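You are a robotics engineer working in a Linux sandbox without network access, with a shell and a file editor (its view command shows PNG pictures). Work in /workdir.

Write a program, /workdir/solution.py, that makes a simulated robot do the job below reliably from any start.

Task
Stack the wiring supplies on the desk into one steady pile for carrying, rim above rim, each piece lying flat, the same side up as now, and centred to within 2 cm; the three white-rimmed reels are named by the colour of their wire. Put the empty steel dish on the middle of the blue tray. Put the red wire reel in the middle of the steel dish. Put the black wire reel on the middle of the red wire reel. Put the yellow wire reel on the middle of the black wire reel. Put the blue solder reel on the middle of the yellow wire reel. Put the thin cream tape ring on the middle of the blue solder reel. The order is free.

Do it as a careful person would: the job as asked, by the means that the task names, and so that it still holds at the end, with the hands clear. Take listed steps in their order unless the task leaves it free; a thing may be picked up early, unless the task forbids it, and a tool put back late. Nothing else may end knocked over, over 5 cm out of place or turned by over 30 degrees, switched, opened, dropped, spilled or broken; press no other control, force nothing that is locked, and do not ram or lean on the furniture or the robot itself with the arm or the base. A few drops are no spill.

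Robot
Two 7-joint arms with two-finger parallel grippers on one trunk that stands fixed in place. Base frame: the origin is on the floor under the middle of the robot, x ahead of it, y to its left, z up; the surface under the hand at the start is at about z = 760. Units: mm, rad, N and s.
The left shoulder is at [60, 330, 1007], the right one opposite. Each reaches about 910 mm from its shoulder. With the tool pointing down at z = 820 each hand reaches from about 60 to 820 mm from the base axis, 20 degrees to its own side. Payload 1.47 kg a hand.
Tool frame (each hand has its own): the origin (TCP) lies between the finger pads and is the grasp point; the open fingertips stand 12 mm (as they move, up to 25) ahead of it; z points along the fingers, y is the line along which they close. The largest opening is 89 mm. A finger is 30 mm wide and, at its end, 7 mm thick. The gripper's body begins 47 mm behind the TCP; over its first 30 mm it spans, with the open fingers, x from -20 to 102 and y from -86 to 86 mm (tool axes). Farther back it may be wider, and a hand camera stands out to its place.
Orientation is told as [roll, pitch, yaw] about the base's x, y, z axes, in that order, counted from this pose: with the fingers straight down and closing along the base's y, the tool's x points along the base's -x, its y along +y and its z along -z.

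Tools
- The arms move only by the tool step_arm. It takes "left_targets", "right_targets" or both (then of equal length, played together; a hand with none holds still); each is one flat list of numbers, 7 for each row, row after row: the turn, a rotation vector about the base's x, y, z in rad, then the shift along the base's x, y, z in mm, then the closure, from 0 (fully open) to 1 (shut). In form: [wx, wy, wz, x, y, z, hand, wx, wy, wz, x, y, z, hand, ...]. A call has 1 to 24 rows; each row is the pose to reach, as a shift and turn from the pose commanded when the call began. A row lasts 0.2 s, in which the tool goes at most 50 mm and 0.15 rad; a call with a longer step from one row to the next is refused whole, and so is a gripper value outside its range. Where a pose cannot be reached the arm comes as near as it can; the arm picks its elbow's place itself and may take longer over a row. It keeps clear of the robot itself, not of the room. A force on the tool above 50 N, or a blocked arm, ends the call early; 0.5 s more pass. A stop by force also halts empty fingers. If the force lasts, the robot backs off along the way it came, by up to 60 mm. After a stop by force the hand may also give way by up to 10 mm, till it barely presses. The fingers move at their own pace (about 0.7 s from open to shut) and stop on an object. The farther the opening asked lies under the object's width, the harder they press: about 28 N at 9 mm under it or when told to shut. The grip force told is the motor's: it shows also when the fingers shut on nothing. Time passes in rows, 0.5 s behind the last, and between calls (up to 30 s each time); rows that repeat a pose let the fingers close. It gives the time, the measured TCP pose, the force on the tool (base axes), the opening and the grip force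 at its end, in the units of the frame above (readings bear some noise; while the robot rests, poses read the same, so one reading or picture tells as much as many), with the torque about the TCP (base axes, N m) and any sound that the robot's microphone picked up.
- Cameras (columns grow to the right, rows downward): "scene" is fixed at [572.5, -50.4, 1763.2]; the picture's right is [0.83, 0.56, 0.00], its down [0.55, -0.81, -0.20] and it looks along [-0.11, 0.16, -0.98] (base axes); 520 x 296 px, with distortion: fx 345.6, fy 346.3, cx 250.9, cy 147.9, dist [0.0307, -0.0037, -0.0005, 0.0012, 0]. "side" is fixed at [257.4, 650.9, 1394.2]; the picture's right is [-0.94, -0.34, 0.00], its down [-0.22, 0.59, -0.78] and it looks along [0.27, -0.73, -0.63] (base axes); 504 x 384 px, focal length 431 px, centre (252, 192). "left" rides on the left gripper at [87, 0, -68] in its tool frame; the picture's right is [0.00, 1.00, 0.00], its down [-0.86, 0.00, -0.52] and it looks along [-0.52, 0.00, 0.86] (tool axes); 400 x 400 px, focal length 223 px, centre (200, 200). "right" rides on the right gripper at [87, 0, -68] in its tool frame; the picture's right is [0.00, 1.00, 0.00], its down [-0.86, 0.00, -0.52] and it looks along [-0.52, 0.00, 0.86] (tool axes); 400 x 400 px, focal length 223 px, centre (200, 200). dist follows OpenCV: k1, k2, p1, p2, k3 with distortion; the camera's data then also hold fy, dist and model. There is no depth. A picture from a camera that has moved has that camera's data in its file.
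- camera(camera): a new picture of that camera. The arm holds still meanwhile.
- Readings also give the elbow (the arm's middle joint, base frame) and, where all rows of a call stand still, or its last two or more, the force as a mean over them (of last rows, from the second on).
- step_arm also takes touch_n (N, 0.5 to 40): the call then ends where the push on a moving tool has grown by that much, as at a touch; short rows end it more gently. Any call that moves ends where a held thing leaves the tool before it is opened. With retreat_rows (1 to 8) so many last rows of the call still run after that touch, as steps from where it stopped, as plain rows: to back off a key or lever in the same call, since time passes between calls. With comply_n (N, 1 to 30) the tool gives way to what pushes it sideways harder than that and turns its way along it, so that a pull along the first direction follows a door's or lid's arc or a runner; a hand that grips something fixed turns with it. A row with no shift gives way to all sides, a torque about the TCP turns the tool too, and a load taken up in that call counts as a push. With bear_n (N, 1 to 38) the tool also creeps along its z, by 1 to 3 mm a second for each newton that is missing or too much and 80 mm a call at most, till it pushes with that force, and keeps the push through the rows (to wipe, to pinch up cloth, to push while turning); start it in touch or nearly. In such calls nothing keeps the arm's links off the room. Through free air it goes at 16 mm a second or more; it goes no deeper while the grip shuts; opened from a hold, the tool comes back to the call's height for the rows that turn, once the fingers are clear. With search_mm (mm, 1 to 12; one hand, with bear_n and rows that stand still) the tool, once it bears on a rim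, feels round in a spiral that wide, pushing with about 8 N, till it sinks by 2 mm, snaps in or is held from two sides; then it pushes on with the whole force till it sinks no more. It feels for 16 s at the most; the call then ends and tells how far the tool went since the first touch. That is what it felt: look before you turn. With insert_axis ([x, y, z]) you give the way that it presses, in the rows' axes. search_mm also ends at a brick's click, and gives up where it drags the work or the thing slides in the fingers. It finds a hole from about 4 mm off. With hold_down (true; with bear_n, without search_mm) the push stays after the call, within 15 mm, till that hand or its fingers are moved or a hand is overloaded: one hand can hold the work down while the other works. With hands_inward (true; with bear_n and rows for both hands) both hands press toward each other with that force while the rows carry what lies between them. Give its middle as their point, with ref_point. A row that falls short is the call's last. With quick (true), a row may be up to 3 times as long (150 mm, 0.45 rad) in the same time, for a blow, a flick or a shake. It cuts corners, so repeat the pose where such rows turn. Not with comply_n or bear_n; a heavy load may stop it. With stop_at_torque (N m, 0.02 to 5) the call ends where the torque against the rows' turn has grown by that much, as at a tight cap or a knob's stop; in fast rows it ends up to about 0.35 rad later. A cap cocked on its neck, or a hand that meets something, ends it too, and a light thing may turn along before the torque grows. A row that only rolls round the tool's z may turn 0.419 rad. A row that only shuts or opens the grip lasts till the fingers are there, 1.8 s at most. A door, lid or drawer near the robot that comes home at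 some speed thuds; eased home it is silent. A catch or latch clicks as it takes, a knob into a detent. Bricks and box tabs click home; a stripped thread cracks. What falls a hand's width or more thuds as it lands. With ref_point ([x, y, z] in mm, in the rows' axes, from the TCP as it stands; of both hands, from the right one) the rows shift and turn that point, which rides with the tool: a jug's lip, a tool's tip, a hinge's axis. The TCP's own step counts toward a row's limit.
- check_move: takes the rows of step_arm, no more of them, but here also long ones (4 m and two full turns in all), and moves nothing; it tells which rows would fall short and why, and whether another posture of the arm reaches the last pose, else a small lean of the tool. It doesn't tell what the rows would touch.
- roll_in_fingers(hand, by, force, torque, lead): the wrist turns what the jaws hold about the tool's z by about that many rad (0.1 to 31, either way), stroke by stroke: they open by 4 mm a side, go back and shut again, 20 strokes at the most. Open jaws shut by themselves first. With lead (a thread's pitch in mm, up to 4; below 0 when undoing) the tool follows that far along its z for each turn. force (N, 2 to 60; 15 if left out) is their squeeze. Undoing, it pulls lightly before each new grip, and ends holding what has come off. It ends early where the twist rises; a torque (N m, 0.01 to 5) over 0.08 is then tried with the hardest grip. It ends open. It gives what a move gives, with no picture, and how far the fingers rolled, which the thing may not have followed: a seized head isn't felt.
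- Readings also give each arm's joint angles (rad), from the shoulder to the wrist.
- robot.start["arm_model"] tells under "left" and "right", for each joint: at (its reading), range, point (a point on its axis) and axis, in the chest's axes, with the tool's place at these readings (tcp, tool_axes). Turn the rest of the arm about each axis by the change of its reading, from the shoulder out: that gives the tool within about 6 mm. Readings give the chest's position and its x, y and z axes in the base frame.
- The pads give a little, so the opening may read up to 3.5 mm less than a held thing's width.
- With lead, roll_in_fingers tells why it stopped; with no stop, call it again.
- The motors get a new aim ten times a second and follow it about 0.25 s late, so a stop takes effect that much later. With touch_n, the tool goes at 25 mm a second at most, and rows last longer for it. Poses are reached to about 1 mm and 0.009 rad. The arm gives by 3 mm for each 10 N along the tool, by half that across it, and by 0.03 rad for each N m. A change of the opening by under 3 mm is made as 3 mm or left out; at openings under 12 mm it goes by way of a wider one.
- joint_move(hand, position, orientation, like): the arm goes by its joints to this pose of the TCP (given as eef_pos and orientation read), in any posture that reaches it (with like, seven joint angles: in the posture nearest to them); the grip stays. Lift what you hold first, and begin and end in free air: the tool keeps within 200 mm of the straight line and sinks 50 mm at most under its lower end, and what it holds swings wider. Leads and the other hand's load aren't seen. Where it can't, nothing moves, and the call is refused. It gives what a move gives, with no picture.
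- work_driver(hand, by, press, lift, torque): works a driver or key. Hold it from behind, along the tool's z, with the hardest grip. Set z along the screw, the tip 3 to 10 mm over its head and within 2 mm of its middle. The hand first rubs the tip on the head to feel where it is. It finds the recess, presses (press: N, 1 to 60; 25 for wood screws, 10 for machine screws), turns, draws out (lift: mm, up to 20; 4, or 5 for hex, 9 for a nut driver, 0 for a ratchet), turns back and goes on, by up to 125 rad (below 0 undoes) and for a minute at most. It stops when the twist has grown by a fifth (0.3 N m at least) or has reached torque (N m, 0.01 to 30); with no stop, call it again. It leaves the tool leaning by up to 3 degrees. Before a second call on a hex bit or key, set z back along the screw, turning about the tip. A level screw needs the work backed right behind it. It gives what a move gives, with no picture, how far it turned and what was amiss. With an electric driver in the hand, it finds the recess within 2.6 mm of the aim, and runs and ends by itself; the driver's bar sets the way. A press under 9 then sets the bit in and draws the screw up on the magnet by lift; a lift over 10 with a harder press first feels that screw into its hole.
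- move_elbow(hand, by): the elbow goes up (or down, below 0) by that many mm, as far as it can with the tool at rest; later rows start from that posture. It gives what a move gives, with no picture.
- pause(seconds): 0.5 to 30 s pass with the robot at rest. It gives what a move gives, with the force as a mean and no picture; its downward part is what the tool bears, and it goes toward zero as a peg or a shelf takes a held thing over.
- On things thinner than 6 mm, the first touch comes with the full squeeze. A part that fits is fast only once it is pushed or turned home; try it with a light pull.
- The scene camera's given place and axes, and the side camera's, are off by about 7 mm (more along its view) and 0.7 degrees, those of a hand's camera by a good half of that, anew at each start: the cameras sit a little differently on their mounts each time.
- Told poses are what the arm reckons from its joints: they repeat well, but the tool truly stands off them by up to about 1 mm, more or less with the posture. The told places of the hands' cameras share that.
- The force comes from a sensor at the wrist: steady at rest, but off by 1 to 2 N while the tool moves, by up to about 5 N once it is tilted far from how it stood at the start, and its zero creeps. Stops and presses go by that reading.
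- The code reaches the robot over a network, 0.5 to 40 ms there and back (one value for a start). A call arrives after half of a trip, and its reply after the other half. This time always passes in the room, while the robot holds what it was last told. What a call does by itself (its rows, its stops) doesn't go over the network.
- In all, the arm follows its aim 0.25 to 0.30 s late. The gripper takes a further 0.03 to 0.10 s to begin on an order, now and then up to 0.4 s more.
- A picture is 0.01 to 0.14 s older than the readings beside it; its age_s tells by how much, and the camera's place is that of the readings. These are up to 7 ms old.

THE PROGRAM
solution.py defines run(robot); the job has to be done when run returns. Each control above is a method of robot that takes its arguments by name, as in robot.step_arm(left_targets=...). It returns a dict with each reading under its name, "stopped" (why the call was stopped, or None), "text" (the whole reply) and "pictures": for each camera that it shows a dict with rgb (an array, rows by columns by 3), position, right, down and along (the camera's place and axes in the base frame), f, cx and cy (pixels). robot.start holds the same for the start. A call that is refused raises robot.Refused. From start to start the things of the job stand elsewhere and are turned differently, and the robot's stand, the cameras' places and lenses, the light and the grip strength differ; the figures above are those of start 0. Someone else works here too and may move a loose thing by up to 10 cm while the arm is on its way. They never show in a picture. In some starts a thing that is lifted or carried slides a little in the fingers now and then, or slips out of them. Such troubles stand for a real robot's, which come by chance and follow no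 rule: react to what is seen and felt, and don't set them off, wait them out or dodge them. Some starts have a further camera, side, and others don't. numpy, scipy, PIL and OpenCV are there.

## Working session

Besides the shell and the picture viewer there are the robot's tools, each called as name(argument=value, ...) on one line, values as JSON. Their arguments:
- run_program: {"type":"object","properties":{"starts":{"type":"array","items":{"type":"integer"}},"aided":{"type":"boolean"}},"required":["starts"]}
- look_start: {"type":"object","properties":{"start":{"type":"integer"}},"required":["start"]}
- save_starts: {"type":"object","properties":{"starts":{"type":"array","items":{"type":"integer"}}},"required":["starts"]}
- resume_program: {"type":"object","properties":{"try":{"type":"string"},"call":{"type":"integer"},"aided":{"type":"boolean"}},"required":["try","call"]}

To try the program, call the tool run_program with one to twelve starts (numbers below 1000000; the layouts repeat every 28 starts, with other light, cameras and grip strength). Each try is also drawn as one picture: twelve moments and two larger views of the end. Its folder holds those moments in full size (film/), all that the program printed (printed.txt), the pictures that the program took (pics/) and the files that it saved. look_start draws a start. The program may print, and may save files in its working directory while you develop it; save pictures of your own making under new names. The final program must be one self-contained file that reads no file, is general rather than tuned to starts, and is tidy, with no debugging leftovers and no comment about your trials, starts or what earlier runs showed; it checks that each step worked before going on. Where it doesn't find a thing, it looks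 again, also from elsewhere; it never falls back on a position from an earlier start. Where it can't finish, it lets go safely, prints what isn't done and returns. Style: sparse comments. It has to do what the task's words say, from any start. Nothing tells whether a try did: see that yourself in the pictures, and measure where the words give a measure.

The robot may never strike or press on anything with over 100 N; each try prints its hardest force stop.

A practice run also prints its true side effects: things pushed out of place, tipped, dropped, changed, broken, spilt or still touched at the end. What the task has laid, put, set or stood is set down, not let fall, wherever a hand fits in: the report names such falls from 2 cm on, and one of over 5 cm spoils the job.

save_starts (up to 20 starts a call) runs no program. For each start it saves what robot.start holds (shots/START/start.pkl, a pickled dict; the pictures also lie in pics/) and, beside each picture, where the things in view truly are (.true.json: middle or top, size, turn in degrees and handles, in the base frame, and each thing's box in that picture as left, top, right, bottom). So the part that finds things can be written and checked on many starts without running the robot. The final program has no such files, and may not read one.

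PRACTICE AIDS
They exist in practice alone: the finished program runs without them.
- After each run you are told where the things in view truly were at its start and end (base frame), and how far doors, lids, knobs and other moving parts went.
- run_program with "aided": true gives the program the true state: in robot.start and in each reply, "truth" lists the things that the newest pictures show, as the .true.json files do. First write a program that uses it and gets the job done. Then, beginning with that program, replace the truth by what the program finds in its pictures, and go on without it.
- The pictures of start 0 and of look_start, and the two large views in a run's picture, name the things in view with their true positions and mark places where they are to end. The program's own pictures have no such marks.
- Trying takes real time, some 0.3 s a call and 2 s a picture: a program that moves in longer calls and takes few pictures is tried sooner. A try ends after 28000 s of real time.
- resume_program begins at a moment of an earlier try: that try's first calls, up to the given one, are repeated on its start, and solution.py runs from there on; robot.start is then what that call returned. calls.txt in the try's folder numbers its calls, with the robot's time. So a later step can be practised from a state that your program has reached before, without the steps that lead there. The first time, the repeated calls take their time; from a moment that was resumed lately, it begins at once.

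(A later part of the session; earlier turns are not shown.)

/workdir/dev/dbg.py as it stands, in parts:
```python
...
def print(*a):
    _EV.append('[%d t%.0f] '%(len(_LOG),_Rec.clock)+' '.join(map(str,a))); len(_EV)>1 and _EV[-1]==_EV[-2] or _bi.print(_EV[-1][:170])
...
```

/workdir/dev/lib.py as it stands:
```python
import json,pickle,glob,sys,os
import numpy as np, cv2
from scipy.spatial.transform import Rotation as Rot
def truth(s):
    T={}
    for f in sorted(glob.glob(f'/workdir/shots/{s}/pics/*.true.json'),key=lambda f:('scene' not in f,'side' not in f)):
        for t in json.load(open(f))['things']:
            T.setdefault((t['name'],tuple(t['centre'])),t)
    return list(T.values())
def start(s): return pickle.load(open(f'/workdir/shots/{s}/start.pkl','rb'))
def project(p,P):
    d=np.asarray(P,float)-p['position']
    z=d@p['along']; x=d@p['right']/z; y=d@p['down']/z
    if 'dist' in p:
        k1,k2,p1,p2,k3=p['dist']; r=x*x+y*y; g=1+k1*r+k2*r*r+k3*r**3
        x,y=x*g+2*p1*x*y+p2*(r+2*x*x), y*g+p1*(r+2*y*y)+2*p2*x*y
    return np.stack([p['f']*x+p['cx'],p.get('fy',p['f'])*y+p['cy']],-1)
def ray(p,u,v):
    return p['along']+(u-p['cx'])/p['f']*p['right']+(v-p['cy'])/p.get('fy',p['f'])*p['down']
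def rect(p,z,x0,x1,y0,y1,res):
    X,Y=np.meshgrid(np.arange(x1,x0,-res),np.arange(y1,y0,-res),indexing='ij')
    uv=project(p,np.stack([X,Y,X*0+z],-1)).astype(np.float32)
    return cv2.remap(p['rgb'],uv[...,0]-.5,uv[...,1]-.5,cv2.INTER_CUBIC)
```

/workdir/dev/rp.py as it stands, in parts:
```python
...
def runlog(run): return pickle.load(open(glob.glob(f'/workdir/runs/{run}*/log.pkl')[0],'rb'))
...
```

```bash
cd /workdir; cat dev/p5.py; cat dev/dbg.py; cat dev/rp.py
```

```text
# ---------------------------------------------------------------- the job

# Camera stations of the left hand, mirrored for the right; the sweep's views overlap for stereo.
STATIONS = [(330, 140, 1000, 10, 0, 0), (500, 130, 980, 10, 0, 0), (460, -40, 920, 10, 0, 0),
            (520, -100, 920, 90, 0, 0), (560, 0, 940, 180, 0, 0)]
SWEEP = [(635 + 55 * (i % 2), 48 * i - 10, 985, 12, 12, 0) for i in range(7)]
PARKS = [(280, 290, 1080, 20, 0, 0), (280, 400, 1080, 40, 0, 0), (280, 530, 1080, 60, 0, 0)]
UNSURVEYED = np.array(list(product(range(200, 900, 10), (-430, 430), range(880, 960, 10))), float)


class Job:
    def __init__(self, robot):
        self.hands = [Hand(robot, "right"), Hand(robot, "left")]
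        self.loose, self.pile, self.last_seen = {}, [], {}
        self.standing, self.lying = UNSURVEYED, np.zeros((0, 3))
        self.pile_in_doubt = False

    def run(self):
        """Build the pile, taking up again after each setback; tells whether it stands."""
        setbacks = 0
        while setbacks < 25:
            try:
                if self.step():
                    return True
            except Setback as setback:
                print("Setback:", setback)
                setbacks += 1
                self.pile_in_doubt |= isinstance(setback, Slip)
        return False

    def step(self):
        carrier = next((hand for hand in self.hands if hand.load), None)
        if self.hands[0].mount is None:
            self.first_survey()
        elif not self.pile:
            self.pile = [self.loose.pop(TRAY, None) or self.search(TRAY)]
            self.loose.pop(TRAY, None)
            self.pile_in_doubt = True
        elif self.pile_in_doubt:
            self.recount(carrier)
        elif len(self.pile) == len(ORDER):
            self.recount()
            return len(self.pile) == len(ORDER)
        elif not carrier:
            self.pick(ORDER[len(self.pile)])
        elif carrier.load.piece is ORDER[len(self.pile)]:
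            self.stack(carrier)
        else:
            self.set_aside(carrier)
        return False

    def obstacles(self, without=()):
        things = [seen for seen in [*self.loose.values(), *self.pile] if seen.piece not in without]
        return Obstacles(self.standing, *[seen.surface() for seen in things])

    def go(self, hand, goal, opening=None):
        other = next(other for other in self.hands if other is not hand)
        parks = mirrored(PARKS, other)
        free = [park for park in parks if gap(park, goal) > 270] or parks[-1:]
        if all(np.linalg.norm(other.pose - park) > 10 for park in free):
            self.travel(other, free[0])
        self.travel(hand, goal, opening)

    def travel(self, hand, goal, opening=None):
        if opening is not None and opening < hand.asked:
            hand.set_opening(opening)
        hand.move(*hand.route(goal, self.obstacles()), goal, paces=(14.0, 25.0 if hand.load else 40.0, 14.0))
        if opening is not None:
            hand.set_opening(opening)

    # looking

    def tour(self, hand):
        views = []
        for pose in mirrored(STATIONS + SWEEP, hand):
            pose[2] = max([pose[2]] + [seen.top[2] + 70 for seen in self.pile])
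            self.go(hand, pose, WIDEST)
            views.append(hand.look())
        return views

    def first_survey(self):
        tours = [self.tour(hand) for hand in self.hands]
        for hand, views, mount in zip(self.hands, tours, solve_mounts(tours)):
            hand.mount = mount
            for view in views:
                view.calibrate(mount)
        self.loose = identify(sum(tours, []), ORDER)
        sweeps = [views[len(STATIONS):] for views in tours]
        self.standing = np.vstack([UNSURVEYED, standing_things(sweeps, self.loose.values())])
        self.lying = lying_things(sum(tours, []), self.loose.values())

    def look_at(self, point, height, hand=None, slant=14.0, avoid_yaw=None):
        options = []
        for each in [hand] if hand else self.hands:
            poses = look_poses(point, height, each.attitudes((0, 15, 30) if not each.load else (each.pose[4],)), slant)
            options.append((each, poses if avoid_yaw is None else poses[np.abs(poses[:, 3] - avoid_yaw) > 80]))
        choice = choose(options, WIDEST, self.obstacles())
        if choice.room < TIGHT:
            raise Setback("no place to look from")
        self.go(choice.hand, choice.pose, None if choice.hand.load else WIDEST)
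        return choice.hand.look()

    def hide_pile(self, view):
        for seen in self.pile[1:]:
            view.hide(seen.surface())
        return view

    def recognise(self, view, piece, z, around, within):
        """The piece in this view, if it is there; other reels that turn up are noted."""
        for seen in detect(view, piece, z, around, within):
            colour = wire_colour(view, seen) if piece in WIRE else None
            if colour is None:
                others = [other for other in self.loose.values() if other.piece is not piece]
                if all(gap(seen.top, other.top) > 25 for other in others):
                    return seen
                continue
            name = min(WIRE, key=lambda reel: colour_misfit(reel, colour))
            if name is piece:
                return seen
            if name not in ORDER[:len(self.pile)]:
                self.loose[name] = Sighting(name, seen.top)
        return None

    def search(self, piece):
        """Look for a piece round where it last was, from two sides, and then all over the desk."""
        place, yaw = self.last_seen.pop(piece, None), None
        for _ in range(0 if place is None else 2):
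            view = self.hide_pile(self.look_at(at(place, DESK), 270, avoid_yaw=yaw))
            seen, yaw = self.recognise(view, piece, DESK + piece.height, place, 250), view.pose[3]
            if seen:
                self.loose[piece] = seen
                return seen
        views = [self.hide_pile(view) for hand in self.hands for view in self.tour(hand)]
        self.loose = identify(views, ORDER[len(self.pile):])
        if piece not in self.loose:
            raise Setback(f"the {piece.name} is not to be seen")
        return self.loose[piece]

    def recount(self, hand=None):
        """Look at the pile from above to see where it stands and how far it is built."""
        place = self.pile[0].top
        view = self.look_at(at(place, max(self.pile[-1].top[2], DESK + 60)), 190, hand, 6.0)
        unmasked = view.open
        for count in range(len(self.pile), 0, -1):
            piece, view.open = ORDER[count - 1], unmasked
            for top in detect(view, piece, PILED_TOP[piece], place, 150):
                pile, view.open = [Sighting(p, at(top.top, PILED_TOP[p])) for p in ORDER[1:count]], unmasked.copy()
                for seen in pile:
                    view.hide(seen.surface())
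                for tray in detect(view, TRAY, PILED_TOP[TRAY], top.top, 20, 0.3):
                    self.last_seen.update({seen.piece: place for seen in self.pile[count:]})
                    self.pile, self.pile_in_doubt = [tray] + pile, False
                    return
        self.last_seen.update({seen.piece: place for seen in self.pile})
        self.pile = []
        raise Setback("the tray is not where it was")

    # picking up

    def plan_grasp(self, seen):
        piece = seen.piece
        under = [other for other in self.pile if gap(other.top, seen.top) < 30]
        hard = self.obstacles([piece] + [other.piece for other in under])
        soft = Obstacles(self.lying, *[other.surface() for other in under])
        leans = (0, 10, 15, 20, 25, 30, 35, 40, -10, -20, -30)
        pile = at(self.pile[0].top, DESK + 150)
        hands = [hand for hand in self.hands if hand.stretch(np.r_[pile, 0, 0, 0]) < REACH]
        options = [(hand, grasp_poses(seen, hand.attitudes(leans))) for hand in hands]
        return choose(options, min(WIDEST, 2 * piece.radius + 16), hard, soft, np.outer([0, 0.5, 1], (piece.bite + 20) * UP))

    def pick(self, piece):
        seen = self.loose.get(piece) or self.search(piece)
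        hand, grasp, room = self.plan_grasp(seen)
        if room < TIGHT + 3 and piece is TAPE and self.draw_out(seen):
            return
        if room < TIGHT:
            self.last_seen[piece] = self.loose.pop(piece).top
            raise Setback(f"there is no room to take the {piece.name}")
        clearing = (piece.bite + 20) * UP
        self.go(hand, shifted(grasp, clearing), 2 * piece.radius + 16)
        self.last_seen[piece] = self.loose.pop(piece).top
        view = hand.look()
        fresh = self.recognise(view, piece, seen.top[2], seen.top, 120)
        if not fresh or gap(fresh.top, seen.top) > 8:
            self.loose.update({piece: fresh} if fresh else {})
            raise Setback(f"the {piece.name} is not where it was")
        grasp = shifted(grasp, fresh.top - seen.top)
        hand.move(shifted(grasp, clearing - 12 * UP))
        if piece is TAPE:
            reached = self.skim(hand, grasp, tip_reach(2 * piece.radius) - tip_reach(hand.opening))
        else:
            reached = not hand.feel(grasp, 4.0, 4.0) or hand.pose[2] < grasp[2] + piece.bite - 3.5
        if reached:
            hand.set_opening(2 * piece.radius - 10)
            if hand.holds(piece):
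                hand.load = fresh.in_hand(hand.pose)
                hand.load.top[1] = 0.0
                hand.rise(8)
                return
        else:
            self.lying = np.vstack([self.lying, fingertips(hand.pose, hand.opening)])
        hand.set_opening(2 * piece.radius + 16)
        hand.move(shifted(grasp, clearing))
        raise Setback(f"the fingers missed the {piece.name}")

    @staticmethod
    def skim(hand, pose, allowance=0.0):
        """Feel for the surface under a pose that is just above it, and back off; tells whether it was there."""
        hand.feel(shifted(pose, -(4 + allowance) * UP), pace=1.5)
        if hand.pose[2] > pose[2] + 1.5 - allowance:
            return False
        hand.move(np.r_[pose[:2], hand.pose[2] + allowance + 1.2, pose[3:]])
        return True

    def draw_out(self, ring):
        """Slide a hemmed-in ring along the desk, with a fingertip in its hole, to where the fingers fit round it."""
        hard = self.obstacles([TAPE])
        floor = Obstacles(hard.tree.data, self.lying)
        tilts = (-35, -25, -15, 15, 25, 35)
        options = [(hand, hook_poses(ring, hand.attitudes(tilts, tilts))) for hand in self.hands]
        for pull in np.vstack([circle(length, 16) for length in (60, 110, 160, 220)]):
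            if floor.distance(ring.top + np.linspace(0.1 * pull, pull, 24)).min() < TAPE.radius + 4:
                continue
            if self.plan_grasp(Sighting(TAPE, ring.top + pull)).room < AMPLE - 7:
                continue
            sweep = np.linspace(0 * pull, pull, int(np.linalg.norm(pull) / 25) + 2)
            hand, hook, room = choose(options, 0, hard, shifts=np.vstack([sweep, sweep + 10 * UP]))
            if room >= TIGHT:
                break
        else:
            return False
        self.go(hand, shifted(hook, pull + 10 * UP), 0)
        self.last_seen[TAPE] = self.loose.pop(TAPE).top
        hand.feel(shifted(hook, 10 * UP), 5.0, 5.0)
        if gap(hand.pose, hook) < 3 and self.skim(hand, hook):
            hand.feel(shifted(hand.pose, pull), 6.0, 5.0)
            self.last_seen[TAPE] = ring.top + hand.pose[:3] - hook[:3]
            hand.rise(10)
        else:
            hand.move(shifted(hand.pose, (hook[2] + 10 - hand.pose[2]) * UP), shifted(hook, pull + 10 * UP))
        return True

    # setting down

    def plan_setting(self, hand, spot, under=()):
        poses = np.array([setting_pose(hand.load, spot, pose) for pose in hand.attitudes(hand.pose[4:5])])
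        hard, soft = self.obstacles([seen.piece for seen in under]), Obstacles(*[seen.surface() for seen in under])
        choice = choose([(hand, poses)], min(WIDEST, hand.opening + 16), hard, soft, np.outer([0, 25, 50], UP))
        if choice.room < TIGHT:
            raise Setback(f"there is no room to set down the {hand.load.piece.name}")
        return choice.pose

    @staticmethod
    def lower(hand, spot, rim):
        """From above, set the load on the spot, which may lie sunk under a rim at that height, and let go."""
        piece, above = hand.load.piece, at(spot, rim + 10)
        over = setting_pose(hand.load, above, hand.pose)
        hand.move(np.r_[over[:2], max(over[2], hand.pose[2]), over[3:]], over)
        hand.look()
        over = setting_pose(hand.load, above, hand.pose)
        if np.linalg.norm(over - hand.pose) > 1.5:
            hand.move(over)
        touched = hand.feel(shifted(over, spot - above - 7 * UP))
        # Fingers round a reel in the dish meet the dish's rim just before the reel meets its floor.
        if not touched or hand.load.in_room(hand.pose).foot[2] - spot[2] > (12 if piece is RED else 6):
            hand.move(shifted(over, 15 * UP))
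            raise Setback(f"the {piece.name} didn't come to rest where it should")
        hand.rise(0.7)
        hand.let_go()
        hand.rise(piece.bite + 25)

    def stack(self, hand):
        piece, support = hand.load.piece, self.pile[-1]
        sunk = (support.piece.height - support.piece.seat) * UP
        pose = self.plan_setting(hand, support.top - sunk, self.pile)
        lookout = look_poses(support.top, 110 + support.piece.radius / 2, pose[None])[0]
        lookout[2] = max(lookout[2], pose[2] + sunk[2] + 25)
        self.go(hand, lookout)
        self.pile_in_doubt = True
        found = detect(hand.look(), support.piece, support.top[2], support.top, 12, 0.45)
        if not found:
            raise Setback(f"the {support.piece.name} is not where it was")
        support = self.pile[-1] = found[0]
        self.last_seen[piece] = support.top
        self.lower(hand, support.top - sunk, support.top[2])

        view = hand.look()
        for level in detect(view, piece, PILED_TOP[piece], support.top, 45):
            seen = level if piece is TAPE else refine(view, level, free=True)
            if gap(level.top, support.top) < 10 and seen.tilt < 7 and abs(seen.top[2] - level.top[2]) < 7:
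                self.pile.append(level)
                self.pile_in_doubt = False
                return
            self.loose[piece] = seen
            break
        raise Setback(f"the {piece.name} doesn't lie flat on the middle of the {support.piece.name}")

    def set_aside(self, hand):
        piece = hand.load.piece
        spots = level_grid([480, 0], DESK, 200, 25).reshape(-1, 3)
        room = Obstacles(self.obstacles().tree.data, self.lying).distance(spots + 10 * UP, 90)
        spot = spots[np.argmax(room - 0.05 * gap(spots, hand.pose))]
        self.go(hand, shifted(self.plan_setting(hand, spot), 45 * UP))
        self.last_seen[piece] = spot
        self.lower(hand, spot, DESK + 25)
        self.loose[piece] = Sighting(piece, spot + piece.height * UP)

    def finish(self):
        """Put down whatever is still held, and take the hands out of the way."""
        for hand, attempt in product(self.hands, range(3)):
            try:
                if hand.load:
                    self.set_aside(hand)
                if hand.pose[2] < PARKS[-1][2] - 10:
                    self.travel(hand, mirrored(PARKS, hand)[0])
            except Setback as setback:
                print("Setback:", setback)


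def mirrored(poses, hand):
    return np.array(poses, float) * [1, hand.side, 1, hand.side, 1, 1]


def run(robot):
    job = Job(robot)
    done = job.run()
    job.finish()
    if done:
        print("The pile is complete.")
    else:
        print("Not done: not on the pile are the", ", ".join(piece.name for piece in ORDER[max(1, len(job.pile)):]))


# ---- debug harness
import pickle as _pk, time as _tm, traceback as _tb, builtins as _bi
_LOG=[]; _EV=[]
def print(*a):
    _EV.append('[%d t%.0f] '%(len(_LOG),_Rec.clock)+' '.join(map(str,a))); len(_EV)>1 and _EV[-1]==_EV[-2] or _bi.print(_EV[-1][:170])
def _note(*a): _EV.append('[%d t%.0f] '%(len(_LOG),_Rec.clock)+' '.join(map(str,a)))
class _Rec:
    clock=0
    def __init__(s,r): s.r=r; s.start=r.start
    def __getattr__(s,n):
        def f(**k):
            x=getattr(s.r,n)(**k); _LOG.append((n,k,x)); _Rec.clock=x.get('clock',_Rec.clock)
            if x.get('stopped'): _note('   stop:',x['stopped'][:150])
            return x
        return f
def _wrap(cls,name,show=None):
    f=getattr(cls,name)
    def g(s,*a,**k):
        t=_tm.process_time(); r=f(s,*a,**k)
        _note(name,show(s,a,r) if show else '','cpu%.1f'%(_tm.process_time()-t)); return r
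    setattr(cls,name,g)
_r=lambda v:np.round(v,1).tolist()
_VIEWS=[]
_wrap(Job,'first_survey',lambda s,a,r:([_r(np.r_[h.mount[:3],h.mount[3:]*1e3]) for h in s.hands],{p.name:_r(v.top[:2]) for p,v in s.loose.items()}))
_wrap(Job,'plan_grasp',lambda s,a,r:(a[0].piece.name,r.hand and r.hand.name,r.hand and _r(r.pose),_r(r.room)))
_wrap(Job,'plan_setting',lambda s,a,r:_r(r))
_wrap(Job,'recount',lambda s,a,r:(len(s.pile),_r(s.pile[0].top),_r(s.pile[-1].top)))
_wrap(Job,'recognise',lambda s,a,r:(a[1].name,r and (_r(r.top),_r(r.quality*100),_r(r.shown*100))))
_wrap(Job,'pick',lambda s,a,r:(a[0].name,[(h.opening,_r(h.pose)) for h in s.hands if h.load]))
_wrap(Job,'stack',lambda s,a,r:(s.pile[-1].piece.name,_r(s.pile[-2].top),_r(s.pile[-1].top)))
_wrap(Job,'draw_out',lambda s,a,r:r)
_wrap(Hand,'measure_load',lambda s,a,r:(_r(s.load.top),'tilt',_r(s.load.in_room(s.pose).tilt)))
_wrap(Hand,'feel',lambda s,a,r:(r,'goal',_r(a[0]),'short',_r(s.pose[:3]-a[0][:3])))
_wrap(Hand,'route',lambda s,a,r:(s.name,[np.round(p).astype(int).tolist() for p in (r[0][:3],r[1][:3],a[0])]) if s.mount is not None else '')
_look=Hand.look
def _lk(s):
    import sys
    v=_look(s); _VIEWS.append((len(_LOG)-1,sys._getframe(1).f_code.co_name,s.name,s.pose,s.opening)); return v
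Hand.look=_lk
_run=run
def run(robot):
    t=_tm.time()
    try: _run(_Rec(robot))
    except Exception: _bi.print(_tb.format_exc()[-900:])
    finally:
        _bi.print('calls',len(_LOG),'pics',len(_VIEWS),'cpu %.0f wall %.0f'%(_tm.process_time(),_tm.time()-t))
        open('events.txt','w').write('\n'.join(e for e in _EV if 'route  ' not in e)+'\n'); _pk.dump((robot.start,_LOG,_VIEWS),open('log.pkl','wb'))
import sys,time
from lib import *
exec(''.join(open(f'/workdir/dev/p{i}.py').read() for i in range(1,6)))
np.set_printoptions(suppress=True,precision=1,linewidth=200)
class End(Exception): pass
def runlog(run): return pickle.load(open(glob.glob(f'/workdir/runs/{run}*/log.pkl')[0],'rb'))
class Replay:
    def __init__(s,run,upto=10**9): s.start,s.log,s.views=runlog(run); s.i=0; s.upto=upto
    def __getattr__(s,n):
        def f(**k):
            if s.i>=min(s.upto,len(s.log)) or s.log[s.i][0]!=n: raise End(s.i)
            s.i+=1; return s.log[s.i-1][2]
        return f
def replay(run,upto=10**9,steps=10**9):
    r=Replay(run,upto); j=Job(r)
    try:
        for _ in range(steps):
            try:
                if j.step(): break
            except Setback as e:
                print(r.i,e); j.pile_in_doubt|=isinstance(e,Slip)
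    except End as e: print('end',e)
    return j,r
def views(run,mounts=None):
    st,L,V=runlog(run); out={}
    for i,tag,h,pose,w in V:
        v=View(L[i][2]['pictures'][h],pose,w,mounts and mounts[h]); v.tag=tag; v.hand=h; out[i]=v
    return out
def calibrated(run):
    V=views(run); T=[[v for v in list(V.values())[:2*len(STATIONS+SWEEP)] if v.hand==h] for h in('right','left')]
    M=dict(zip(('right','left'),solve_mounts(T)))
    for v in V.values(): v.calibrate(M[v.hand])
    return V
def plot(solid,flat,F,sc=1.):
    im=np.zeros((int(800*sc),int(1000*sc),3),np.uint8)
    def put(Q,col):
        i=((1000-Q[:,0])*sc).astype(int); j=((500-Q[:,1])*sc).astype(int); m=(i>=0)&(i<im.shape[0]-3)&(j>=0)&(j<im.shape[1]-3)
        for a in range(int(3*sc)):
            for b in range(int(3*sc)): im[i[m]+a,j[m]+b]=col[m]
    put(flat,np.full((len(flat),3),110))
    Q=solid[np.argsort(solid[:,2])]
    if len(Q): put(Q,cv2.applyColorMap(np.clip((Q[:,2:]-740)/220*255,0,255).astype(np.uint8),cv2.COLORMAP_JET)[:,0])
    for s in F: cv2.circle(im,(int((500-s.top[1])*sc),int((1000-s.top[0])*sc)),int(s.piece.radius*sc),(255,255,255))
    return im
def montage(V,ids,cols=4,sc=1.,out='o.png'):
    ims=[]
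    for i in ids:
        im=cv2.resize(V[i].rgb.clip(0,255).astype(np.uint8),None,fx=sc,fy=sc,interpolation=cv2.INTER_AREA if sc<1 else cv2.INTER_CUBIC); cv2.putText(im,f'{i} {V[i].tag}',(3,14),0,.5,(255,255,0)); ims.append(im)
    while len(ims)%cols: ims.append(ims[0]*0)
    cv2.imwrite(out,np.vstack([np.hstack(ims[i:i+cols]) for i in range(0,len(ims),cols)])[:,:,::-1])
if __name__=='__main__':
    V=views(sys.argv[1]); a,b=map(int,sys.argv[2].split('-')); montage(V,[i for i in V if a<=i<=b],int(sys.argv[3]),float(sys.argv[4]))
```

```bash
cd /workdir; ls runs; ls runs/009_start33; for s in 33 39 48; do echo == $s; cut -c1-200 runs/009_start$s/events.txt | grep -v '^\S* \S* route' | uniq | head -70; done
```

```text
003_start1
004_start1
005_start7
006_start0
006_start1
006_start10
006_start11
006_start13
006_start16
006_start18
006_start20
006_start21
006_start25
006_start5
006_start6
007_start7
008_start0
008_start7
009_start29
009_start33
009_start39
009_start48
009_start49
009_start53
calls.txt
events.txt
film
film.png
log.pkl
pics
printed.txt
solution.py
== 33
[52 t91] first_survey ([[1.8, 2.1, 3.7, -0.4, 2.1, 0.8], [-1.4, 2.0, -3.9, 7.5, 0.6, 2.9]], {'red wire reel': [570.1, -0.6], 'yellow wire reel': [570.8, -111.7], 'black wire reel': [383.5, -199.5], 'b
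[55 t124] recount (1, [410.9, -72.5, 780.0], [410.9, -72.5, 780.0]) cpu0.3
[55 t124] plan_grasp ('steel dish', 'left', [296.1, 142.5, 793.0, 0.0, 0.0, 0.0], 25.0) cpu0.0
[59 t137] recognise ('steel dish', ([295.5, 142.4, 792.0], 94.4, 100.0)) cpu0.0
[61 t140] feel (False, 'goal', [295.5, 142.4, 793.0, 0.0, 0.0, 0.0], 'short', [0.0, -0.2, -0.8]) cpu0.0
[63 t143] pick ('steel dish', [(80.4, [296.5, 141.4, 801.0, -0.4, -0.1, 0.1])]) cpu0.2
[63 t143] plan_setting [410.8, -72.3, 796.7, 60.0, -0.1, 0.0] cpu0.0
[65 t148] measure_load ([0.1, -1.1, 0.7], 'tilt', 0.5) cpu0.0
[67 t151] measure_load ([0.1, -0.6, 0.7], 'tilt', 0.4) cpu0.0
[68 t155]    stop: stopped in row 15 (left hand): the force on the tool changed by as much as was asked; the commanded pose now lies on the row's line, as far along as t
[69 t156] feel (True, 'goal', [409.4, -72.7, 789.7, 60.3, 0.2, -0.1], 'short', [-0.1, -0.4, 7.5]) cpu0.0
[73 t160] stack ('steel dish', [410.1, -73.1, 780.0], [409.6, -75.0, 796.0]) cpu0.3
[73 t160] plan_grasp ('red wire reel', 'right', [570.1, -0.6, 802.9, 0.0, 0.0, 0.0], 25.0) cpu0.0
[79 t178] recognise ('red wire reel', ([571.0, -0.1, 792.0], 100.0, 100.0)) cpu0.0
[81 t181] feel (False, 'goal', [571.0, -0.1, 802.9, 0.0, 0.0, 0.0], 'short', [0.6, 0.3, 1.1]) cpu0.0
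[83 t184] pick ('red wire reel', [(64.0, [571.1, -0.2, 811.4, -0.4, -0.0, -0.2])]) cpu0.2
[83 t184] plan_setting [410.1, -75.0, 811.7, 0.0, -0.0, 0.0] cpu0.1
[85 t188] measure_load ([0.5, -0.2, 11.7], 'tilt', 0.1) cpu0.0
[87 t191] measure_load ([0.5, -0.4, 11.7], 'tilt', 0.1) cpu0.0
[88 t195]    stop: stopped in row 19 (right hand): the force on the tool changed by as much as was asked; the commanded pose now lies on the row's line, as far along as 
[89 t196] feel (True, 'goal', [410.0, -72.8, 804.7, 0.1, -0.0, -0.1], 'short', [0.2, -0.4, 12.2]) cpu0.0
[93 t201] stack ('red wire reel', [409.5, -73.1, 796.0], [409.7, -73.4, 800.0]) cpu0.3
[93 t201] plan_grasp ('black wire reel', 'right', [383.5, -199.5, 787.9, -40.0, 0.0, 0.0], 25.0) cpu0.0
[96 t205] recognise ('black wire reel', ([384.0, -199.2, 792.0], 100.0, 100.0)) cpu0.0
[98 t209] feel (False, 'goal', [384.0, -199.2, 787.9, -40.0, 0.0, 0.0], 'short', [0.4, 0.3, -0.3]) cpu0.0
[100 t212] pick ('black wire reel', [(62.8, [384.3, -198.9, 796.1, -39.9, 0.3, 0.1])]) cpu0.1
[100 t212] plan_setting [409.7, -73.4, 827.5, 0.0, 0.3, 0.0] cpu0.0
[101 t214]    stop: stopped in row 11 (right hand): the held thing left the tool; the commanded pose is now the measured one
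[102 t216] Setback: the black wire reel slipped out of the fingers
[105 t220] recount (3, [411.0, -71.4, 780.0], [408.9, -73.2, 800.0]) cpu0.2
[107 t224] recognise ('black wire reel', ([416.7, -149.1, 792.0], 100.0, 87.5)) cpu0.0
[107 t224] plan_grasp ('black wire reel', 'right', [416.7, -155.5, 790.3, -90.0, 10.0, 0.0], 21.4) cpu0.4
[111 t232] recognise ('black wire reel', ([416.2, -148.6, 792.0], 100.0, 100.0)) cpu0.0
[113 t236] feel (False, 'goal', [416.2, -155.0, 790.3, -90.0, 10.0, 0.0], 'short', [0.4, 0.0, -0.7]) cpu0.0
[115 t238] pick ('black wire reel', [(63.2, [417.0, -154.9, 798.2, -90.2, 9.8, 0.0])]) cpu0.7
[115 t238] plan_setting [415.1, -73.2, 829.9, 0.0, 9.8, 0.0] cpu0.0
[116 t244]    stop: stopped in row 24 (right hand): the held thing left the tool; the commanded pose is now the measured one
[117 t245] Setback: the black wire reel slipped out of the fingers
[120 t250] recount (3, [395.2, -70.3, 780.0], [408.9, -73.2, 800.0]) cpu0.2
[122 t252] recognise ('black wire reel', None) cpu0.0
[124 t257] recognise ('black wire reel', None) cpu0.0
[175 t345] plan_grasp ('black wire reel', 'right', [504.6, -83.7, 790.3, -10.0, 10.0, 0.0], 25.0) cpu0.1
[180 t362] recognise ('black wire reel', None) cpu0.0
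[180 t362] Setback: the black wire reel is not where it was
[183 t368] recognise ('black wire reel', None) cpu0.0
[185 t372] recognise ('black wire reel', ([570.9, -110.6, 792.0], 100.0, 100.0)) cpu0.0
[185 t372] plan_grasp ('black wire reel', 'right', [570.9, -110.6, 787.9, -60.0, 0.0, 0.0], 8.2) cpu0.9
[188 t380] recognise ('black wire reel', None) cpu0.0
[188 t380] Setback: the black wire reel is not where it was
[191 t386] recognise ('black wire reel', ([497.0, -79.9, 792.0], 77.8, 87.5)) cpu0.0
[191 t386] plan_grasp ('black wire reel', 'right', [503.3, -81.0, 790.3, -10.0, 10.0, 0.0], 25.0) cpu0.1
[194 t392] recognise ('black wire reel', None) cpu0.0
[194 t392] Setback: the black wire reel is not where it was
[197 t398] recognise ('black wire reel', ([504.6, -82.5, 792.0], 65.3, 100.0)) cpu0.0
[197 t398] plan_grasp ('black wire reel', 'right', [504.6, -82.5, 787.9, -10.0, 0.0, 0.0], 25.0) cpu0.0
[200 t403] recognise ('black wire reel', None) cpu0.0
[200 t403] Setback: the black wire reel is not where it was
[203 t408] recognise ('black wire reel', None) cpu0.0
[205 t413] recognise ('black wire reel', ([570.7, -110.5, 792.0], 100.0, 100.0)) cpu0.0
[205 t413] plan_grasp ('black wire reel', 'right', [570.7, -110.5, 787.9, -60.0, 0.0, 0.0], 8.3) cpu0.8
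[208 t420] recognise ('black wire reel', None) cpu0.0
[208 t420] Setback: the black wire reel is not where it was
[211 t426] recognise ('black wire reel', ([496.9, -80.0, 792.0], 91.8, 84.7)) cpu0.0
[211 t426] plan_grasp ('black wire reel', 'right', [503.2, -81.1, 790.3, -10.0, 10.0, 0.0], 25.0) cpu0.1
[214 t432] recognise ('black wire reel', None) cpu0.0
[214 t432] Setback: the black wire reel is not where it was
[217 t438] recognise ('black wire reel', None) cpu0.0
[219 t442] recognise ('black wire reel', ([570.9, -110.1, 792.0], 100.0, 100.0)) cpu0.0
[219 t442] plan_grasp ('black wire reel', 'right', [570.9, -110.1, 787.9, -70.0, 0.0, 0.0], 8.3) cpu0.9
[222 t449] recognise ('black wire reel', None) cpu0.0
== 39
[52 t89] first_survey ([[0.4, 0.3, 3.1, 1.1, -9.7, 1.4], [2.5, 0.1, 0.3, 6.9, 5.2, 2.2]], {'red wire reel': [620.1, 50.0], 'yellow wire reel': [617.8, -177.1], 'black wire reel': [413.4, -213.5], 'blu
[55 t123] recount (1, [339.7, -75.5, 780.0], [339.7, -75.5, 780.0]) cpu0.4
[55 t123] plan_grasp ('steel dish', 'left', [473.5, 228.4, 793.0, 20.0, 0.0, 0.0], 25.0) cpu0.0
[59 t135] recognise ('steel dish', ([472.2, 228.3, 792.0], 91.7, 100.0)) cpu0.0
[61 t138] feel (False, 'goal', [472.2, 228.3, 793.0, 20.0, 0.0, 0.0], 'short', [0.1, -0.1, -0.1]) cpu0.0
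[63 t141] pick ('steel dish', [(81.6, [472.1, 228.8, 801.1, 19.9, -0.1, -0.0])]) cpu0.2
[63 t141] plan_setting [339.7, -75.4, 797.2, 60.0, -0.1, 0.0] cpu0.0
[65 t146] measure_load ([0.1, -0.2, 1.2], 'tilt', 0.2) cpu0.0
[67 t149] measure_load ([0.1, -0.4, 1.2], 'tilt', 0.2) cpu0.0
[68 t153]    stop: stopped in row 15 (left hand): the force on the tool changed by as much as was asked; the commanded pose now lies on the row's line, as far along as t
[69 t154] feel (True, 'goal', [338.8, -74.9, 790.2, 60.0, 0.1, 0.2], 'short', [-0.2, -0.1, 6.8]) cpu0.0
[73 t158] stack ('steel dish', [339.1, -75.0, 780.0], [339.8, -74.5, 796.0]) cpu0.3
[73 t158] plan_grasp ('red wire reel', 'left', [620.1, 50.0, 802.9, 10.0, 0.0, 0.0], 25.0) cpu0.0
[76 t163] recognise ('red wire reel', ([618.5, 49.7, 792.0], 98.6, 100.0)) cpu0.0
[78 t166] feel (False, 'goal', [618.5, 49.7, 802.9, 10.0, 0.0, 0.0], 'short', [0.5, 0.0, -0.1]) cpu0.0
[80 t169] pick ('red wire reel', [(62.8, [618.7, 50.2, 810.9, 10.0, -0.2, -0.1])]) cpu0.1
[80 t169] plan_setting [340.0, -74.6, 811.0, 0.0, -0.2, 0.0] cpu0.0
[83 t176] measure_load ([0.2, -0.4, 11.0], 'tilt', 0.3) cpu0.0
[85 t178] measure_load ([0.2, -0.7, 11.0], 'tilt', 0.3) cpu0.0
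[86 t183]    stop: stopped in row 19 (left hand): the force on the tool changed by as much as was asked; the commanded pose now lies on the row's line, as far along as t
[87 t184] feel (True, 'goal', [338.2, -73.4, 804.0, 0.0, -0.0, -0.1], 'short', [0.6, 0.2, 12.9]) cpu0.0
[91 t188] stack ('red wire reel', [338.1, -74.1, 796.0], [338.2, -76.0, 800.0]) cpu0.3
[91 t188] plan_grasp ('black wire reel', 'right', [413.4, -213.5, 787.9, -20.0, 0.0, 0.0], 25.0) cpu0.0
[97 t204] recognise ('black wire reel', ([414.4, -213.6, 792.0], 100.0, 100.0)) cpu0.0
[99 t208] feel (False, 'goal', [414.4, -213.6, 787.9, -20.0, 0.0, 0.0], 'short', [0.3, 0.1, 0.1]) cpu0.0
[101 t210] pick ('black wire reel', [(63.2, [414.2, -213.6, 796.4, -20.1, -0.0, 0.0])]) cpu0.2
[101 t210] plan_setting [338.5, -75.9, 828.0, 10.0, -0.0, 0.0] cpu0.0
[103 t214] measure_load ([0.2, 0.2, -4.0], 'tilt', 0.2) cpu0.0
[105 t217] measure_load ([0.2, 0.2, -4.0], 'tilt', 0.2) cpu0.0
[106 t219]    stop: stopped in row 7 (right hand): the force on the tool changed by as much as was asked; the commanded pose now lies on the row's line, as far along as t
[107 t220] feel (True, 'goal', [340.4, -76.3, 821.0, 10.3, -0.0, 0.1], 'short', [0.1, -0.3, 6.7]) cpu0.0
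[111 t225] stack ('black wire reel', [340.0, -76.1, 800.0], [340.5, -76.2, 832.0]) cpu0.3
[111 t225] plan_grasp ('yellow wire reel', 'right', [617.8, -177.1, 787.9, -20.0, 0.0, 0.0], 25.0) cpu0.0
[114 t230] recognise ('yellow wire reel', ([618.5, -177.8, 792.0], 100.0, 100.0)) cpu0.0
[116 t234] feel (False, 'goal', [618.5, -177.8, 787.9, -20.0, 0.0, 0.0], 'short', [-0.0, 0.2, -0.0]) cpu0.0
[118 t237] pick ('yellow wire reel', [(63.6, [618.8, -178.5, 795.4, -20.2, -0.3, -0.1])]) cpu0.1
[118 t237] plan_setting [340.4, -76.2, 860.0, 10.0, -0.3, 0.0] cpu0.0
[120 t242] measure_load ([-0.1, 0.4, -4.0], 'tilt', 0.2) cpu0.0
[122 t245] measure_load ([-0.1, 0.3, -4.0], 'tilt', 0.2) cpu0.0
[123 t247]    stop: stopped in row 7 (right hand): the force on the tool changed by as much as was asked; the commanded pose now lies on the row's line, as far along as t
[124 t248] feel (True, 'goal', [340.2, -76.5, 853.0, 9.9, -0.1, 0.1], 'short', [0.3, 0.3, 7.0]) cpu0.0
[128 t252] stack ('yellow wire reel', [340.3, -76.1, 832.0], [340.4, -75.8, 864.0]) cpu0.2
[128 t252] plan_grasp ('blue solder reel', 'left', [332.7, 39.0, 787.9, 50.0, 0.0, 0.0], 25.0) cpu0.0
[133 t267] recognise ('blue solder reel', ([332.5, 38.4, 786.0], 100.0, 100.0)) cpu0.0
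[135 t270] feel (False, 'goal', [332.5, 38.4, 787.9, 50.0, 0.0, 0.0], 'short', [0.5, 0.4, 0.2]) cpu0.0
[137 t273] pick ('blue solder reel', [(54.0, [332.9, 38.3, 795.3, 50.0, -0.2, -0.0])]) cpu0.2
[137 t273] plan_setting [341.1, -76.1, 892.1, -20.0, -0.2, 0.0] cpu0.0
[139 t279]    stop: stopped in row 13 (left hand): the held thing left the tool; the commanded pose is now the measured one
[140 t280] Setback: the blue solder reel slipped out of the fingers
[145 t293] recount (5, [338.6, -75.2, 780.0], [340.2, -75.7, 864.0]) cpu0.3
[149 t304] recognise ('blue solder reel', ([415.3, 2.8, 786.0], 100.0, 100.0)) cpu0.0
[149 t304] plan_grasp ('blue solder reel', 'right', [413.2, -2.8, 790.3, -110.0, 10.0, 0.0], 25.0) cpu0.2
[154 t319] recognise ('blue solder reel', ([417.0, 2.6, 786.0], 90.3, 100.0)) cpu0.0
[156 t323] feel (False, 'goal', [414.9, -3.1, 790.3, -110.0, 10.0, 0.0], 'short', [-0.5, -0.2, -0.2]) cpu0.0
[158 t325] pick ('blue solder reel', [(52.4, [414.5, -2.6, 798.8, -110.0, 10.1, 0.0])]) cpu0.6
[158 t325] plan_setting [346.4, -74.6, 894.1, 10.0, 10.1, 0.0] cpu0.0
[161 t334] measure_load ([8.1, 0.1, 6.1], 'tilt', 4.1) cpu0.0
[163 t337] measure_load ([8.1, 0.5, 6.1], 'tilt', 0.3) cpu0.0
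[164 t339]    stop: stopped in row 7 (right hand): the force on the tool changed by as much as was asked; the commanded pose now lies on the row's line, as far along as t
[165 t340] feel (True, 'goal', [347.5, -74.8, 889.9, 10.0, 5.9, 0.0], 'short', [0.9, 0.4, 8.2]) cpu0.0
[169 t345] stack ('blue solder reel', [340.2, -75.7, 864.0], [340.6, -75.3, 890.0]) cpu0.7
[169 t345] plan_grasp ('tape ring', 'left', [827.9, 251.5, 789.9, 10.0, 30.0, 0.0], 3.8) cpu0.3
[169 t345] plan_grasp ('tape ring', 'left', [883.5, 249.6, 789.7, 20.0, 40.0, 0.0], 1.0) cpu0.0
[169 t345] plan_grasp ('tape ring', 'left', [879.0, 272.6, 789.7, 20.0, 40.0, 0.0], 1.0) cpu0.1
[169 t345] plan_grasp ('tape ring', 'left', [868.1, 292.8, 789.9, 20.0, 35.0, 0.0], 0.3) cpu0.1
[169 t345] plan_grasp ('tape ring', 'left', [853.1, 307.5, 789.7, 20.0, 25.0, 0.0], 0.9) cpu0.2
[169 t345] plan_grasp ('tape ring', 'left', [832.4, 312.8, 789.3, 20.0, 20.0, 0.0], 0.5) cpu0.4
[169 t345] plan_grasp ('tape ring', 'left', [792.2, 211.2, 788.7, 20.0, 15.0, 0.0], 1.5) cpu0.4
[169 t345] plan_grasp ('tape ring', 'left', [807.2, 196.7, 789.7, 30.0, 25.0, 0.0], 17.3) cpu0.2
[169 t345] plan_grasp ('tape ring', 'left', [826.0, 189.7, 789.9, 30.0, 35.0, 0.0], 13.8) cpu0.1
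== 48
[52 t88] first_survey ([[1.6, 0.8, 5.1, -1.9, 1.4, 0.7], [1.7, -1.2, 2.4, 3.7, 4.0, 3.7]], {'yellow wire reel': [658.3, -85.6], 'red wire reel': [603.3, 90.5], 'black wire reel': [510.3, -116.7], 'blu
[54 t117] recount (1, [490.5, 29.3, 780.0], [490.5, 29.3, 780.0]) cpu0.3
[54 t117] plan_grasp ('steel dish', 'left', [357.5, 257.5, 793.0, 20.0, 0.0, 0.0], 25.0) cpu0.0
[56 t122] recognise ('steel dish', ([357.8, 257.0, 792.0], 87.5, 100.0)) cpu0.0
[58 t125] feel (False, 'goal', [357.8, 257.0, 793.0, 20.0, 0.0, 0.0], 'short', [0.0, -0.9, 0.4]) cpu0.0
[60 t128] pick ('steel dish', [(80.0, [358.8, 256.0, 800.9, 19.9, -0.0, 0.2])]) cpu0.1
[60 t128] plan_setting [490.5, 29.4, 797.7, 0.0, -0.0, 0.0] cpu0.0
[62 t133] measure_load ([-0.1, -0.6, 1.7], 'tilt', 0.2) cpu0.0
[64 t136] measure_load ([-0.1, -0.3, 1.7], 'tilt', 0.2) cpu0.0
[65 t140]    stop: stopped in row 15 (left hand): the force on the tool changed by as much as was asked; the commanded pose now lies on the row's line, as far along as t
[66 t141] feel (True, 'goal', [490.7, 29.7, 790.7, 0.3, 0.1, 0.0], 'short', [0.6, 0.3, 6.9]) cpu0.0
[70 t145] stack ('steel dish', [490.8, 29.3, 780.0], [491.4, 29.4, 796.0]) cpu0.4
[70 t145] plan_grasp ('red wire reel', 'left', [603.3, 90.5, 802.9, 10.0, 0.0, 0.0], 25.0) cpu0.0
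[73 t149] recognise ('red wire reel', ([604.0, 89.9, 792.0], 98.6, 100.0)) cpu0.0
[75 t152] feel (False, 'goal', [604.0, 89.9, 802.9, 10.0, 0.0, 0.0], 'short', [0.8, -0.3, -0.3]) cpu0.0
[77 t155] pick ('red wire reel', [(64.1, [604.2, 90.1, 810.8, 10.4, -0.1, -0.4])]) cpu0.1
[77 t155] plan_setting [492.0, 29.1, 810.7, 0.0, -0.1, 0.0] cpu0.1
[79 t158] measure_load ([0.6, -0.7, 10.7], 'tilt', 0.6) cpu0.0
[81 t161] measure_load ([0.6, -0.9, 10.7], 'tilt', 0.6) cpu0.0
[82 t166]    stop: stopped in row 19 (left hand): the force on the tool changed by as much as was asked; the commanded pose now lies on the row's line, as far along as t
[83 t167] feel (True, 'goal', [492.0, 29.9, 803.7, -0.3, 0.1, 0.1], 'short', [0.6, -0.5, 12.8]) cpu0.0
[87 t171] stack ('red wire reel', [491.6, 29.2, 796.0], [491.5, 28.6, 800.0]) cpu0.3
[87 t171] plan_grasp ('black wire reel', 'right', [510.3, -116.7, 787.9, -10.0, 0.0, 0.0], 25.0) cpu0.0
[93 t187] recognise ('black wire reel', ([509.8, -115.9, 792.0], 100.0, 100.0)) cpu0.0
[95 t191] feel (False, 'goal', [509.8, -115.9, 787.9, -10.0, 0.0, 0.0], 'short', [-0.1, 0.2, 0.5]) cpu0.0
[97 t194] pick ('black wire reel', [(62.3, [509.7, -115.6, 796.7, -9.8, 0.1, -0.2])]) cpu0.2
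[97 t194] plan_setting [491.4, 28.5, 828.6, 0.0, 0.1, 0.0] cpu0.0
[99 t198] measure_load ([-0.1, 0.2, -3.4], 'tilt', 0.2) cpu0.0
[101 t200] measure_load ([-0.1, 0.3, -3.4], 'tilt', 0.2) cpu0.0
[102 t202]    stop: stopped in row 7 (right hand): the force on the tool changed by as much as was asked; the commanded pose now lies on the row's line, as far along as t
[103 t204] feel (True, 'goal', [490.4, 29.3, 821.6, 0.1, -0.1, -0.1], 'short', [0.4, 0.3, 7.0]) cpu0.0
[107 t208] stack ('black wire reel', [490.4, 29.6, 800.0], [491.0, 30.0, 832.0]) cpu0.3
[107 t208] plan_grasp ('yellow wire reel', 'right', [658.3, -85.6, 787.9, -10.0, 0.0, 0.0], 25.0) cpu0.0
[110 t213] recognise ('yellow wire reel', ([658.1, -84.9, 792.0], 100.0, 100.0)) cpu0.0
[112 t217] feel (False, 'goal', [658.1, -84.9, 787.9, -10.0, 0.0, 0.0], 'short', [-0.2, -0.5, -0.4]) cpu0.0
[114 t220] pick ('yellow wire reel', [(63.5, [657.8, -85.1, 796.1, -10.1, 0.4, 0.1])]) cpu0.1
[114 t220] plan_setting [491.3, 30.0, 859.4, 0.0, 0.4, 0.0] cpu0.0
[116 t224] measure_load ([0.2, -0.1, -4.6], 'tilt', 0.4) cpu0.0
[118 t227] measure_load ([0.2, -0.1, -4.6], 'tilt', 0.4) cpu0.0
[119 t229]    stop: stopped in row 8 (right hand): the force on the tool changed by as much as was asked; the commanded pose now lies on the row's line, as far along as t
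[120 t230] feel (True, 'goal', [491.3, 29.9, 852.4, 0.2, 0.2, -0.3], 'short', [0.2, 0.0, 7.1]) cpu0.0
[124 t235] stack ('yellow wire reel', [490.9, 29.6, 832.0], [490.9, 30.1, 864.0]) cpu0.2
[124 t235] plan_grasp ('blue solder reel', 'right', [355.0, -15.5, 787.9, 10.0, 0.0, 0.0], 25.0) cpu0.0
[127 t240] recognise ('blue solder reel', ([354.9, -15.0, 786.0], 100.0, 100.0)) cpu0.0
[129 t243] feel (False, 'goal', [354.9, -15.0, 787.9, 10.0, 0.0, 0.0], 'short', [0.7, 0.5, -0.3]) cpu0.0
[131 t246] pick ('blue solder reel', [(53.9, [355.2, -15.6, 795.4, 9.8, -0.0, 0.0])]) cpu0.1
[131 t246] plan_setting [491.7, 30.1, 891.5, 0.0, -0.0, 0.0] cpu0.0
[133 t256] measure_load ([0.7, 0.3, 1.5], 'tilt', 0.2) cpu0.0
[135 t258] measure_load ([0.7, 0.3, 1.5], 'tilt', 0.2) cpu0.0
[136 t260]    stop: stopped in row 8 (right hand): the force on the tool changed by as much as was asked; the commanded pose now lies on the row's line, as far along as t
[137 t262] feel (True, 'goal', [491.4, 29.6, 884.5, 0.3, 0.2, 0.0], 'short', [-0.1, -0.2, 6.8]) cpu0.0
[141 t266] stack ('blue solder reel', [490.8, 29.9, 864.0], [490.4, 29.7, 890.0]) cpu4.2
[141 t266] plan_grasp ('tape ring', 'left', [654.8, 254.1, 788.7, 10.0, 15.0, 0.0], 24.0) cpu0.2
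[147 t282] recognise ('tape ring', ([650.2, 252.0, 765.0], 94.4, 100.0)) cpu0.0
[149 t286]    stop: stopped in row 12 (left hand): the force on the tool changed by as much as was asked; the commanded pose now lies on the row's line, as far along as t
[149 t286] feel (True, 'goal', [655.4, 253.0, 782.9, 10.0, 15.0, 0.0], 'short', [0.1, 0.3, 3.0]) cpu0.0
[152 t290] pick ('tape ring', [(32.8, [655.5, 252.7, 796.7, 9.9, 15.0, 0.3])]) cpu0.4
[152 t290] plan_setting [495.8, 29.7, 918.9, 0.0, 15.0, 0.0] cpu0.1
[155 t297] measure_load ([11.4, 0.0, 21.7], 'tilt', 0.4) cpu0.0
[157 t300] measure_load ([11.4, 0.0, 21.7], 'tilt', 0.4) cpu0.0
[158 t302]    stop: stopped in row 7 (left hand): the force on the tool changed by as much as was asked; the commanded pose now lies on the row's line, as far along as th
[159 t303] feel (True, 'goal', [496.7, 28.7, 911.9, -0.1, 14.9, -0.1], 'short', [0.7, -0.2, 6.9]) cpu0.0
[163 t307] stack ('tape ring', [491.2, 28.6, 890.0], [492.0, 28.2, 895.0]) cpu0.5
[166 t312] recount (7, [490.5, 29.9, 780.0], [490.9, 28.4, 895.0]) cpu0.2
[167 t317] The pile is complete.
```

View /workdir/start0/pics/000_side.png

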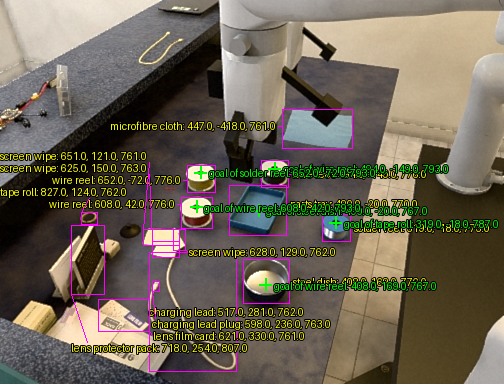

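```bash
cd /workdir/dev; cat > t7.py <<'E'
from rp import *
for run in sys.argv[1:]:
    st,L,V=runlog(run)
    for i,(n,k,x) in enumerate(L):
        if x.get('stopped') and 'left the tool' in x['stopped']:
            h='left' if 'left_targets' in k else 'right'
            R=np.array(k[h+'_targets']).reshape(-1,7)
            p0=np.array(L[i-1][2][h+'_eef_pos'])
            print(run,i,h,'from',p0,'at',np.array(x[h+'_eef_pos']),'w',x[h+'_width'],L[i+1][2][h+'_width'],x['stopped'][:22],'t',L[i-1][2]['clock'],x['clock'],[l for l in x['text'].split('\n') if 'sound' in l])
            print('   goal',p0+R[-1,3:6], 'peak z',p0[2]+R[:,5].max())
E
python3 t7.py 009_start33 009_start39 009_start29 009_start53 009_start48; grep -n "Setback" ../runs/009_start39/events.txt; cat ../runs/009_start39/printed.txt | tail -8; sed -n '/draw_out/,$p' ../runs/009_start39/events.txt | grep -v route | cut -c1-170
```

```text
009_start33 100 right from [ 384.3 -198.9  796.1] at [ 445.4 -118.1  852.2] w 54.0 54.0 stopped in row 11 (rig t 211.6 214.4 []
   goal [478.7 -73.4 858.4] peak z 858.4358481857314
009_start33 115 right from [ 417.  -154.9  798.2] at [465.3 -73.  873.5] w 54.0 54.0 stopped in row 24 (rig t 238.3 243.8 []
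   goal [465.8 -73.2 873.8] peak z 873.7963766276755
009_start39 138 left from [332.9  38.3 795.2] at [448.  -14.9 828.7] w 44.5 44.5 stopped in row 13 (lef t 275.3 278.7 []
   goal [419.9 -85.5 902.8] peak z 902.8420359418193
66:[140 t280] Setback: the blue solder reel slipped out of the fingers
126:[196 t423] Setback: the tape ring slipped out of the fingers
[140 t280] Setback: the blue solder reel slipped out of the fingers
[196 t423] Setback: the tape ring slipped out of the fingers
[229 t498] The pile is complete.
calls 229 pics 58 cpu 44 wall 367
[178 t385] draw_out True cpu8.8
[178 t385] pick ('tape ring', []) cpu9.1
[182 t395] recognise ('tape ring', ([789.5, 157.2, 765.0], 100.0, 100.0)) cpu0.0
[182 t395] plan_grasp ('tape ring', 'left', [792.0, 158.7, 789.3, 30.0, 20.0, 0.0], 25.0) cpu0.0
[185 t401] recognise ('tape ring', ([788.2, 156.4, 765.0], 100.0, 100.0)) cpu0.0
[187 t405]    stop: stopped in row 13 (left hand): the force on the tool changed by as much as was asked; the commanded pose now lies on the row's line, as far along as t
[187 t405] feel (True, 'goal', [790.7, 157.9, 783.6, 30.0, 20.0, 0.0], 'short', [-0.1, 0.1, 3.2]) cpu0.0
[190 t409] pick ('tape ring', [(32.0, [790.2, 158.1, 797.1, 30.4, 20.4, 0.0])]) cpu0.3
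[190 t409] plan_setting [343.2, -75.3, 920.2, 0.0, 20.4, 0.0] cpu0.1
[194 t420] measure_load ([11.2, 0.0, 22.7], 'tilt', 0.5) cpu0.0
[195 t422]    stop: stopped in row 8 (left hand): the held thing left the tool; the commanded pose is now the measured one
[196 t423] Setback: the tape ring slipped out of the fingers
[200 t435] recount (6, [338.3, -75.2, 780.0], [340.9, -75.5, 890.0]) cpu0.3
[202 t438] recognise ('tape ring', ([317.7, -163.9, 765.0], 100.0, 100.0)) cpu0.0
[202 t438] plan_grasp ('tape ring', 'left', [318.6, -158.8, 788.7, 80.0, 15.0, 0.0], 16.9) cpu1.1
[208 t455] recognise ('tape ring', ([319.2, -162.7, 765.0], 100.0, 100.0)) cpu0.0
[210 t459]    stop: stopped in row 12 (left hand): the force on the tool changed by as much as was asked; the commanded pose now lies on the row's line, as far along as t
[210 t459] feel (True, 'goal', [320.2, -157.6, 782.9, 80.0, 15.0, 0.0], 'short', [0.3, -0.8, 3.2]) cpu0.0
[213 t463] pick ('tape ring', [(32.4, [320.1, -157.0, 797.1, 80.2, 15.4, -0.1])]) cpu1.5
[213 t463] plan_setting [346.7, -75.6, 919.4, 0.0, 15.4, 0.0] cpu0.1
[216 t472] measure_load ([12.1, 0.0, 22.0], 'tilt', 0.4) cpu0.0
[218 t475] measure_load ([12.1, 0.0, 22.0], 'tilt', 0.4) cpu0.0
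[219 t477]    stop: stopped in row 8 (left hand): the force on the tool changed by as much as was asked; the commanded pose now lies on the row's line, as far along as th
[220 t478] feel (True, 'goal', [345.0, -75.7, 912.4, -0.2, 15.0, 0.0], 'short', [0.1, -0.3, 6.8]) cpu0.0
[224 t482] stack ('tape ring', [339.0, -75.6, 890.0], [337.8, -75.7, 895.0]) cpu1.2
[228 t494] recount (7, [338.1, -75.0, 780.0], [339.3, -75.5, 895.0]) cpu0.3
[229 t498] The pile is complete.Traceback (most recent call last):
  File "/workdir/dev/t7.py", line 8, in <module>
    p0=np.array(L[i-1][2][h+'_eef_pos'])
                ~~~~~~~~~^^^^^^^^^^^^^^
KeyError: 'left_eef_pos'
```

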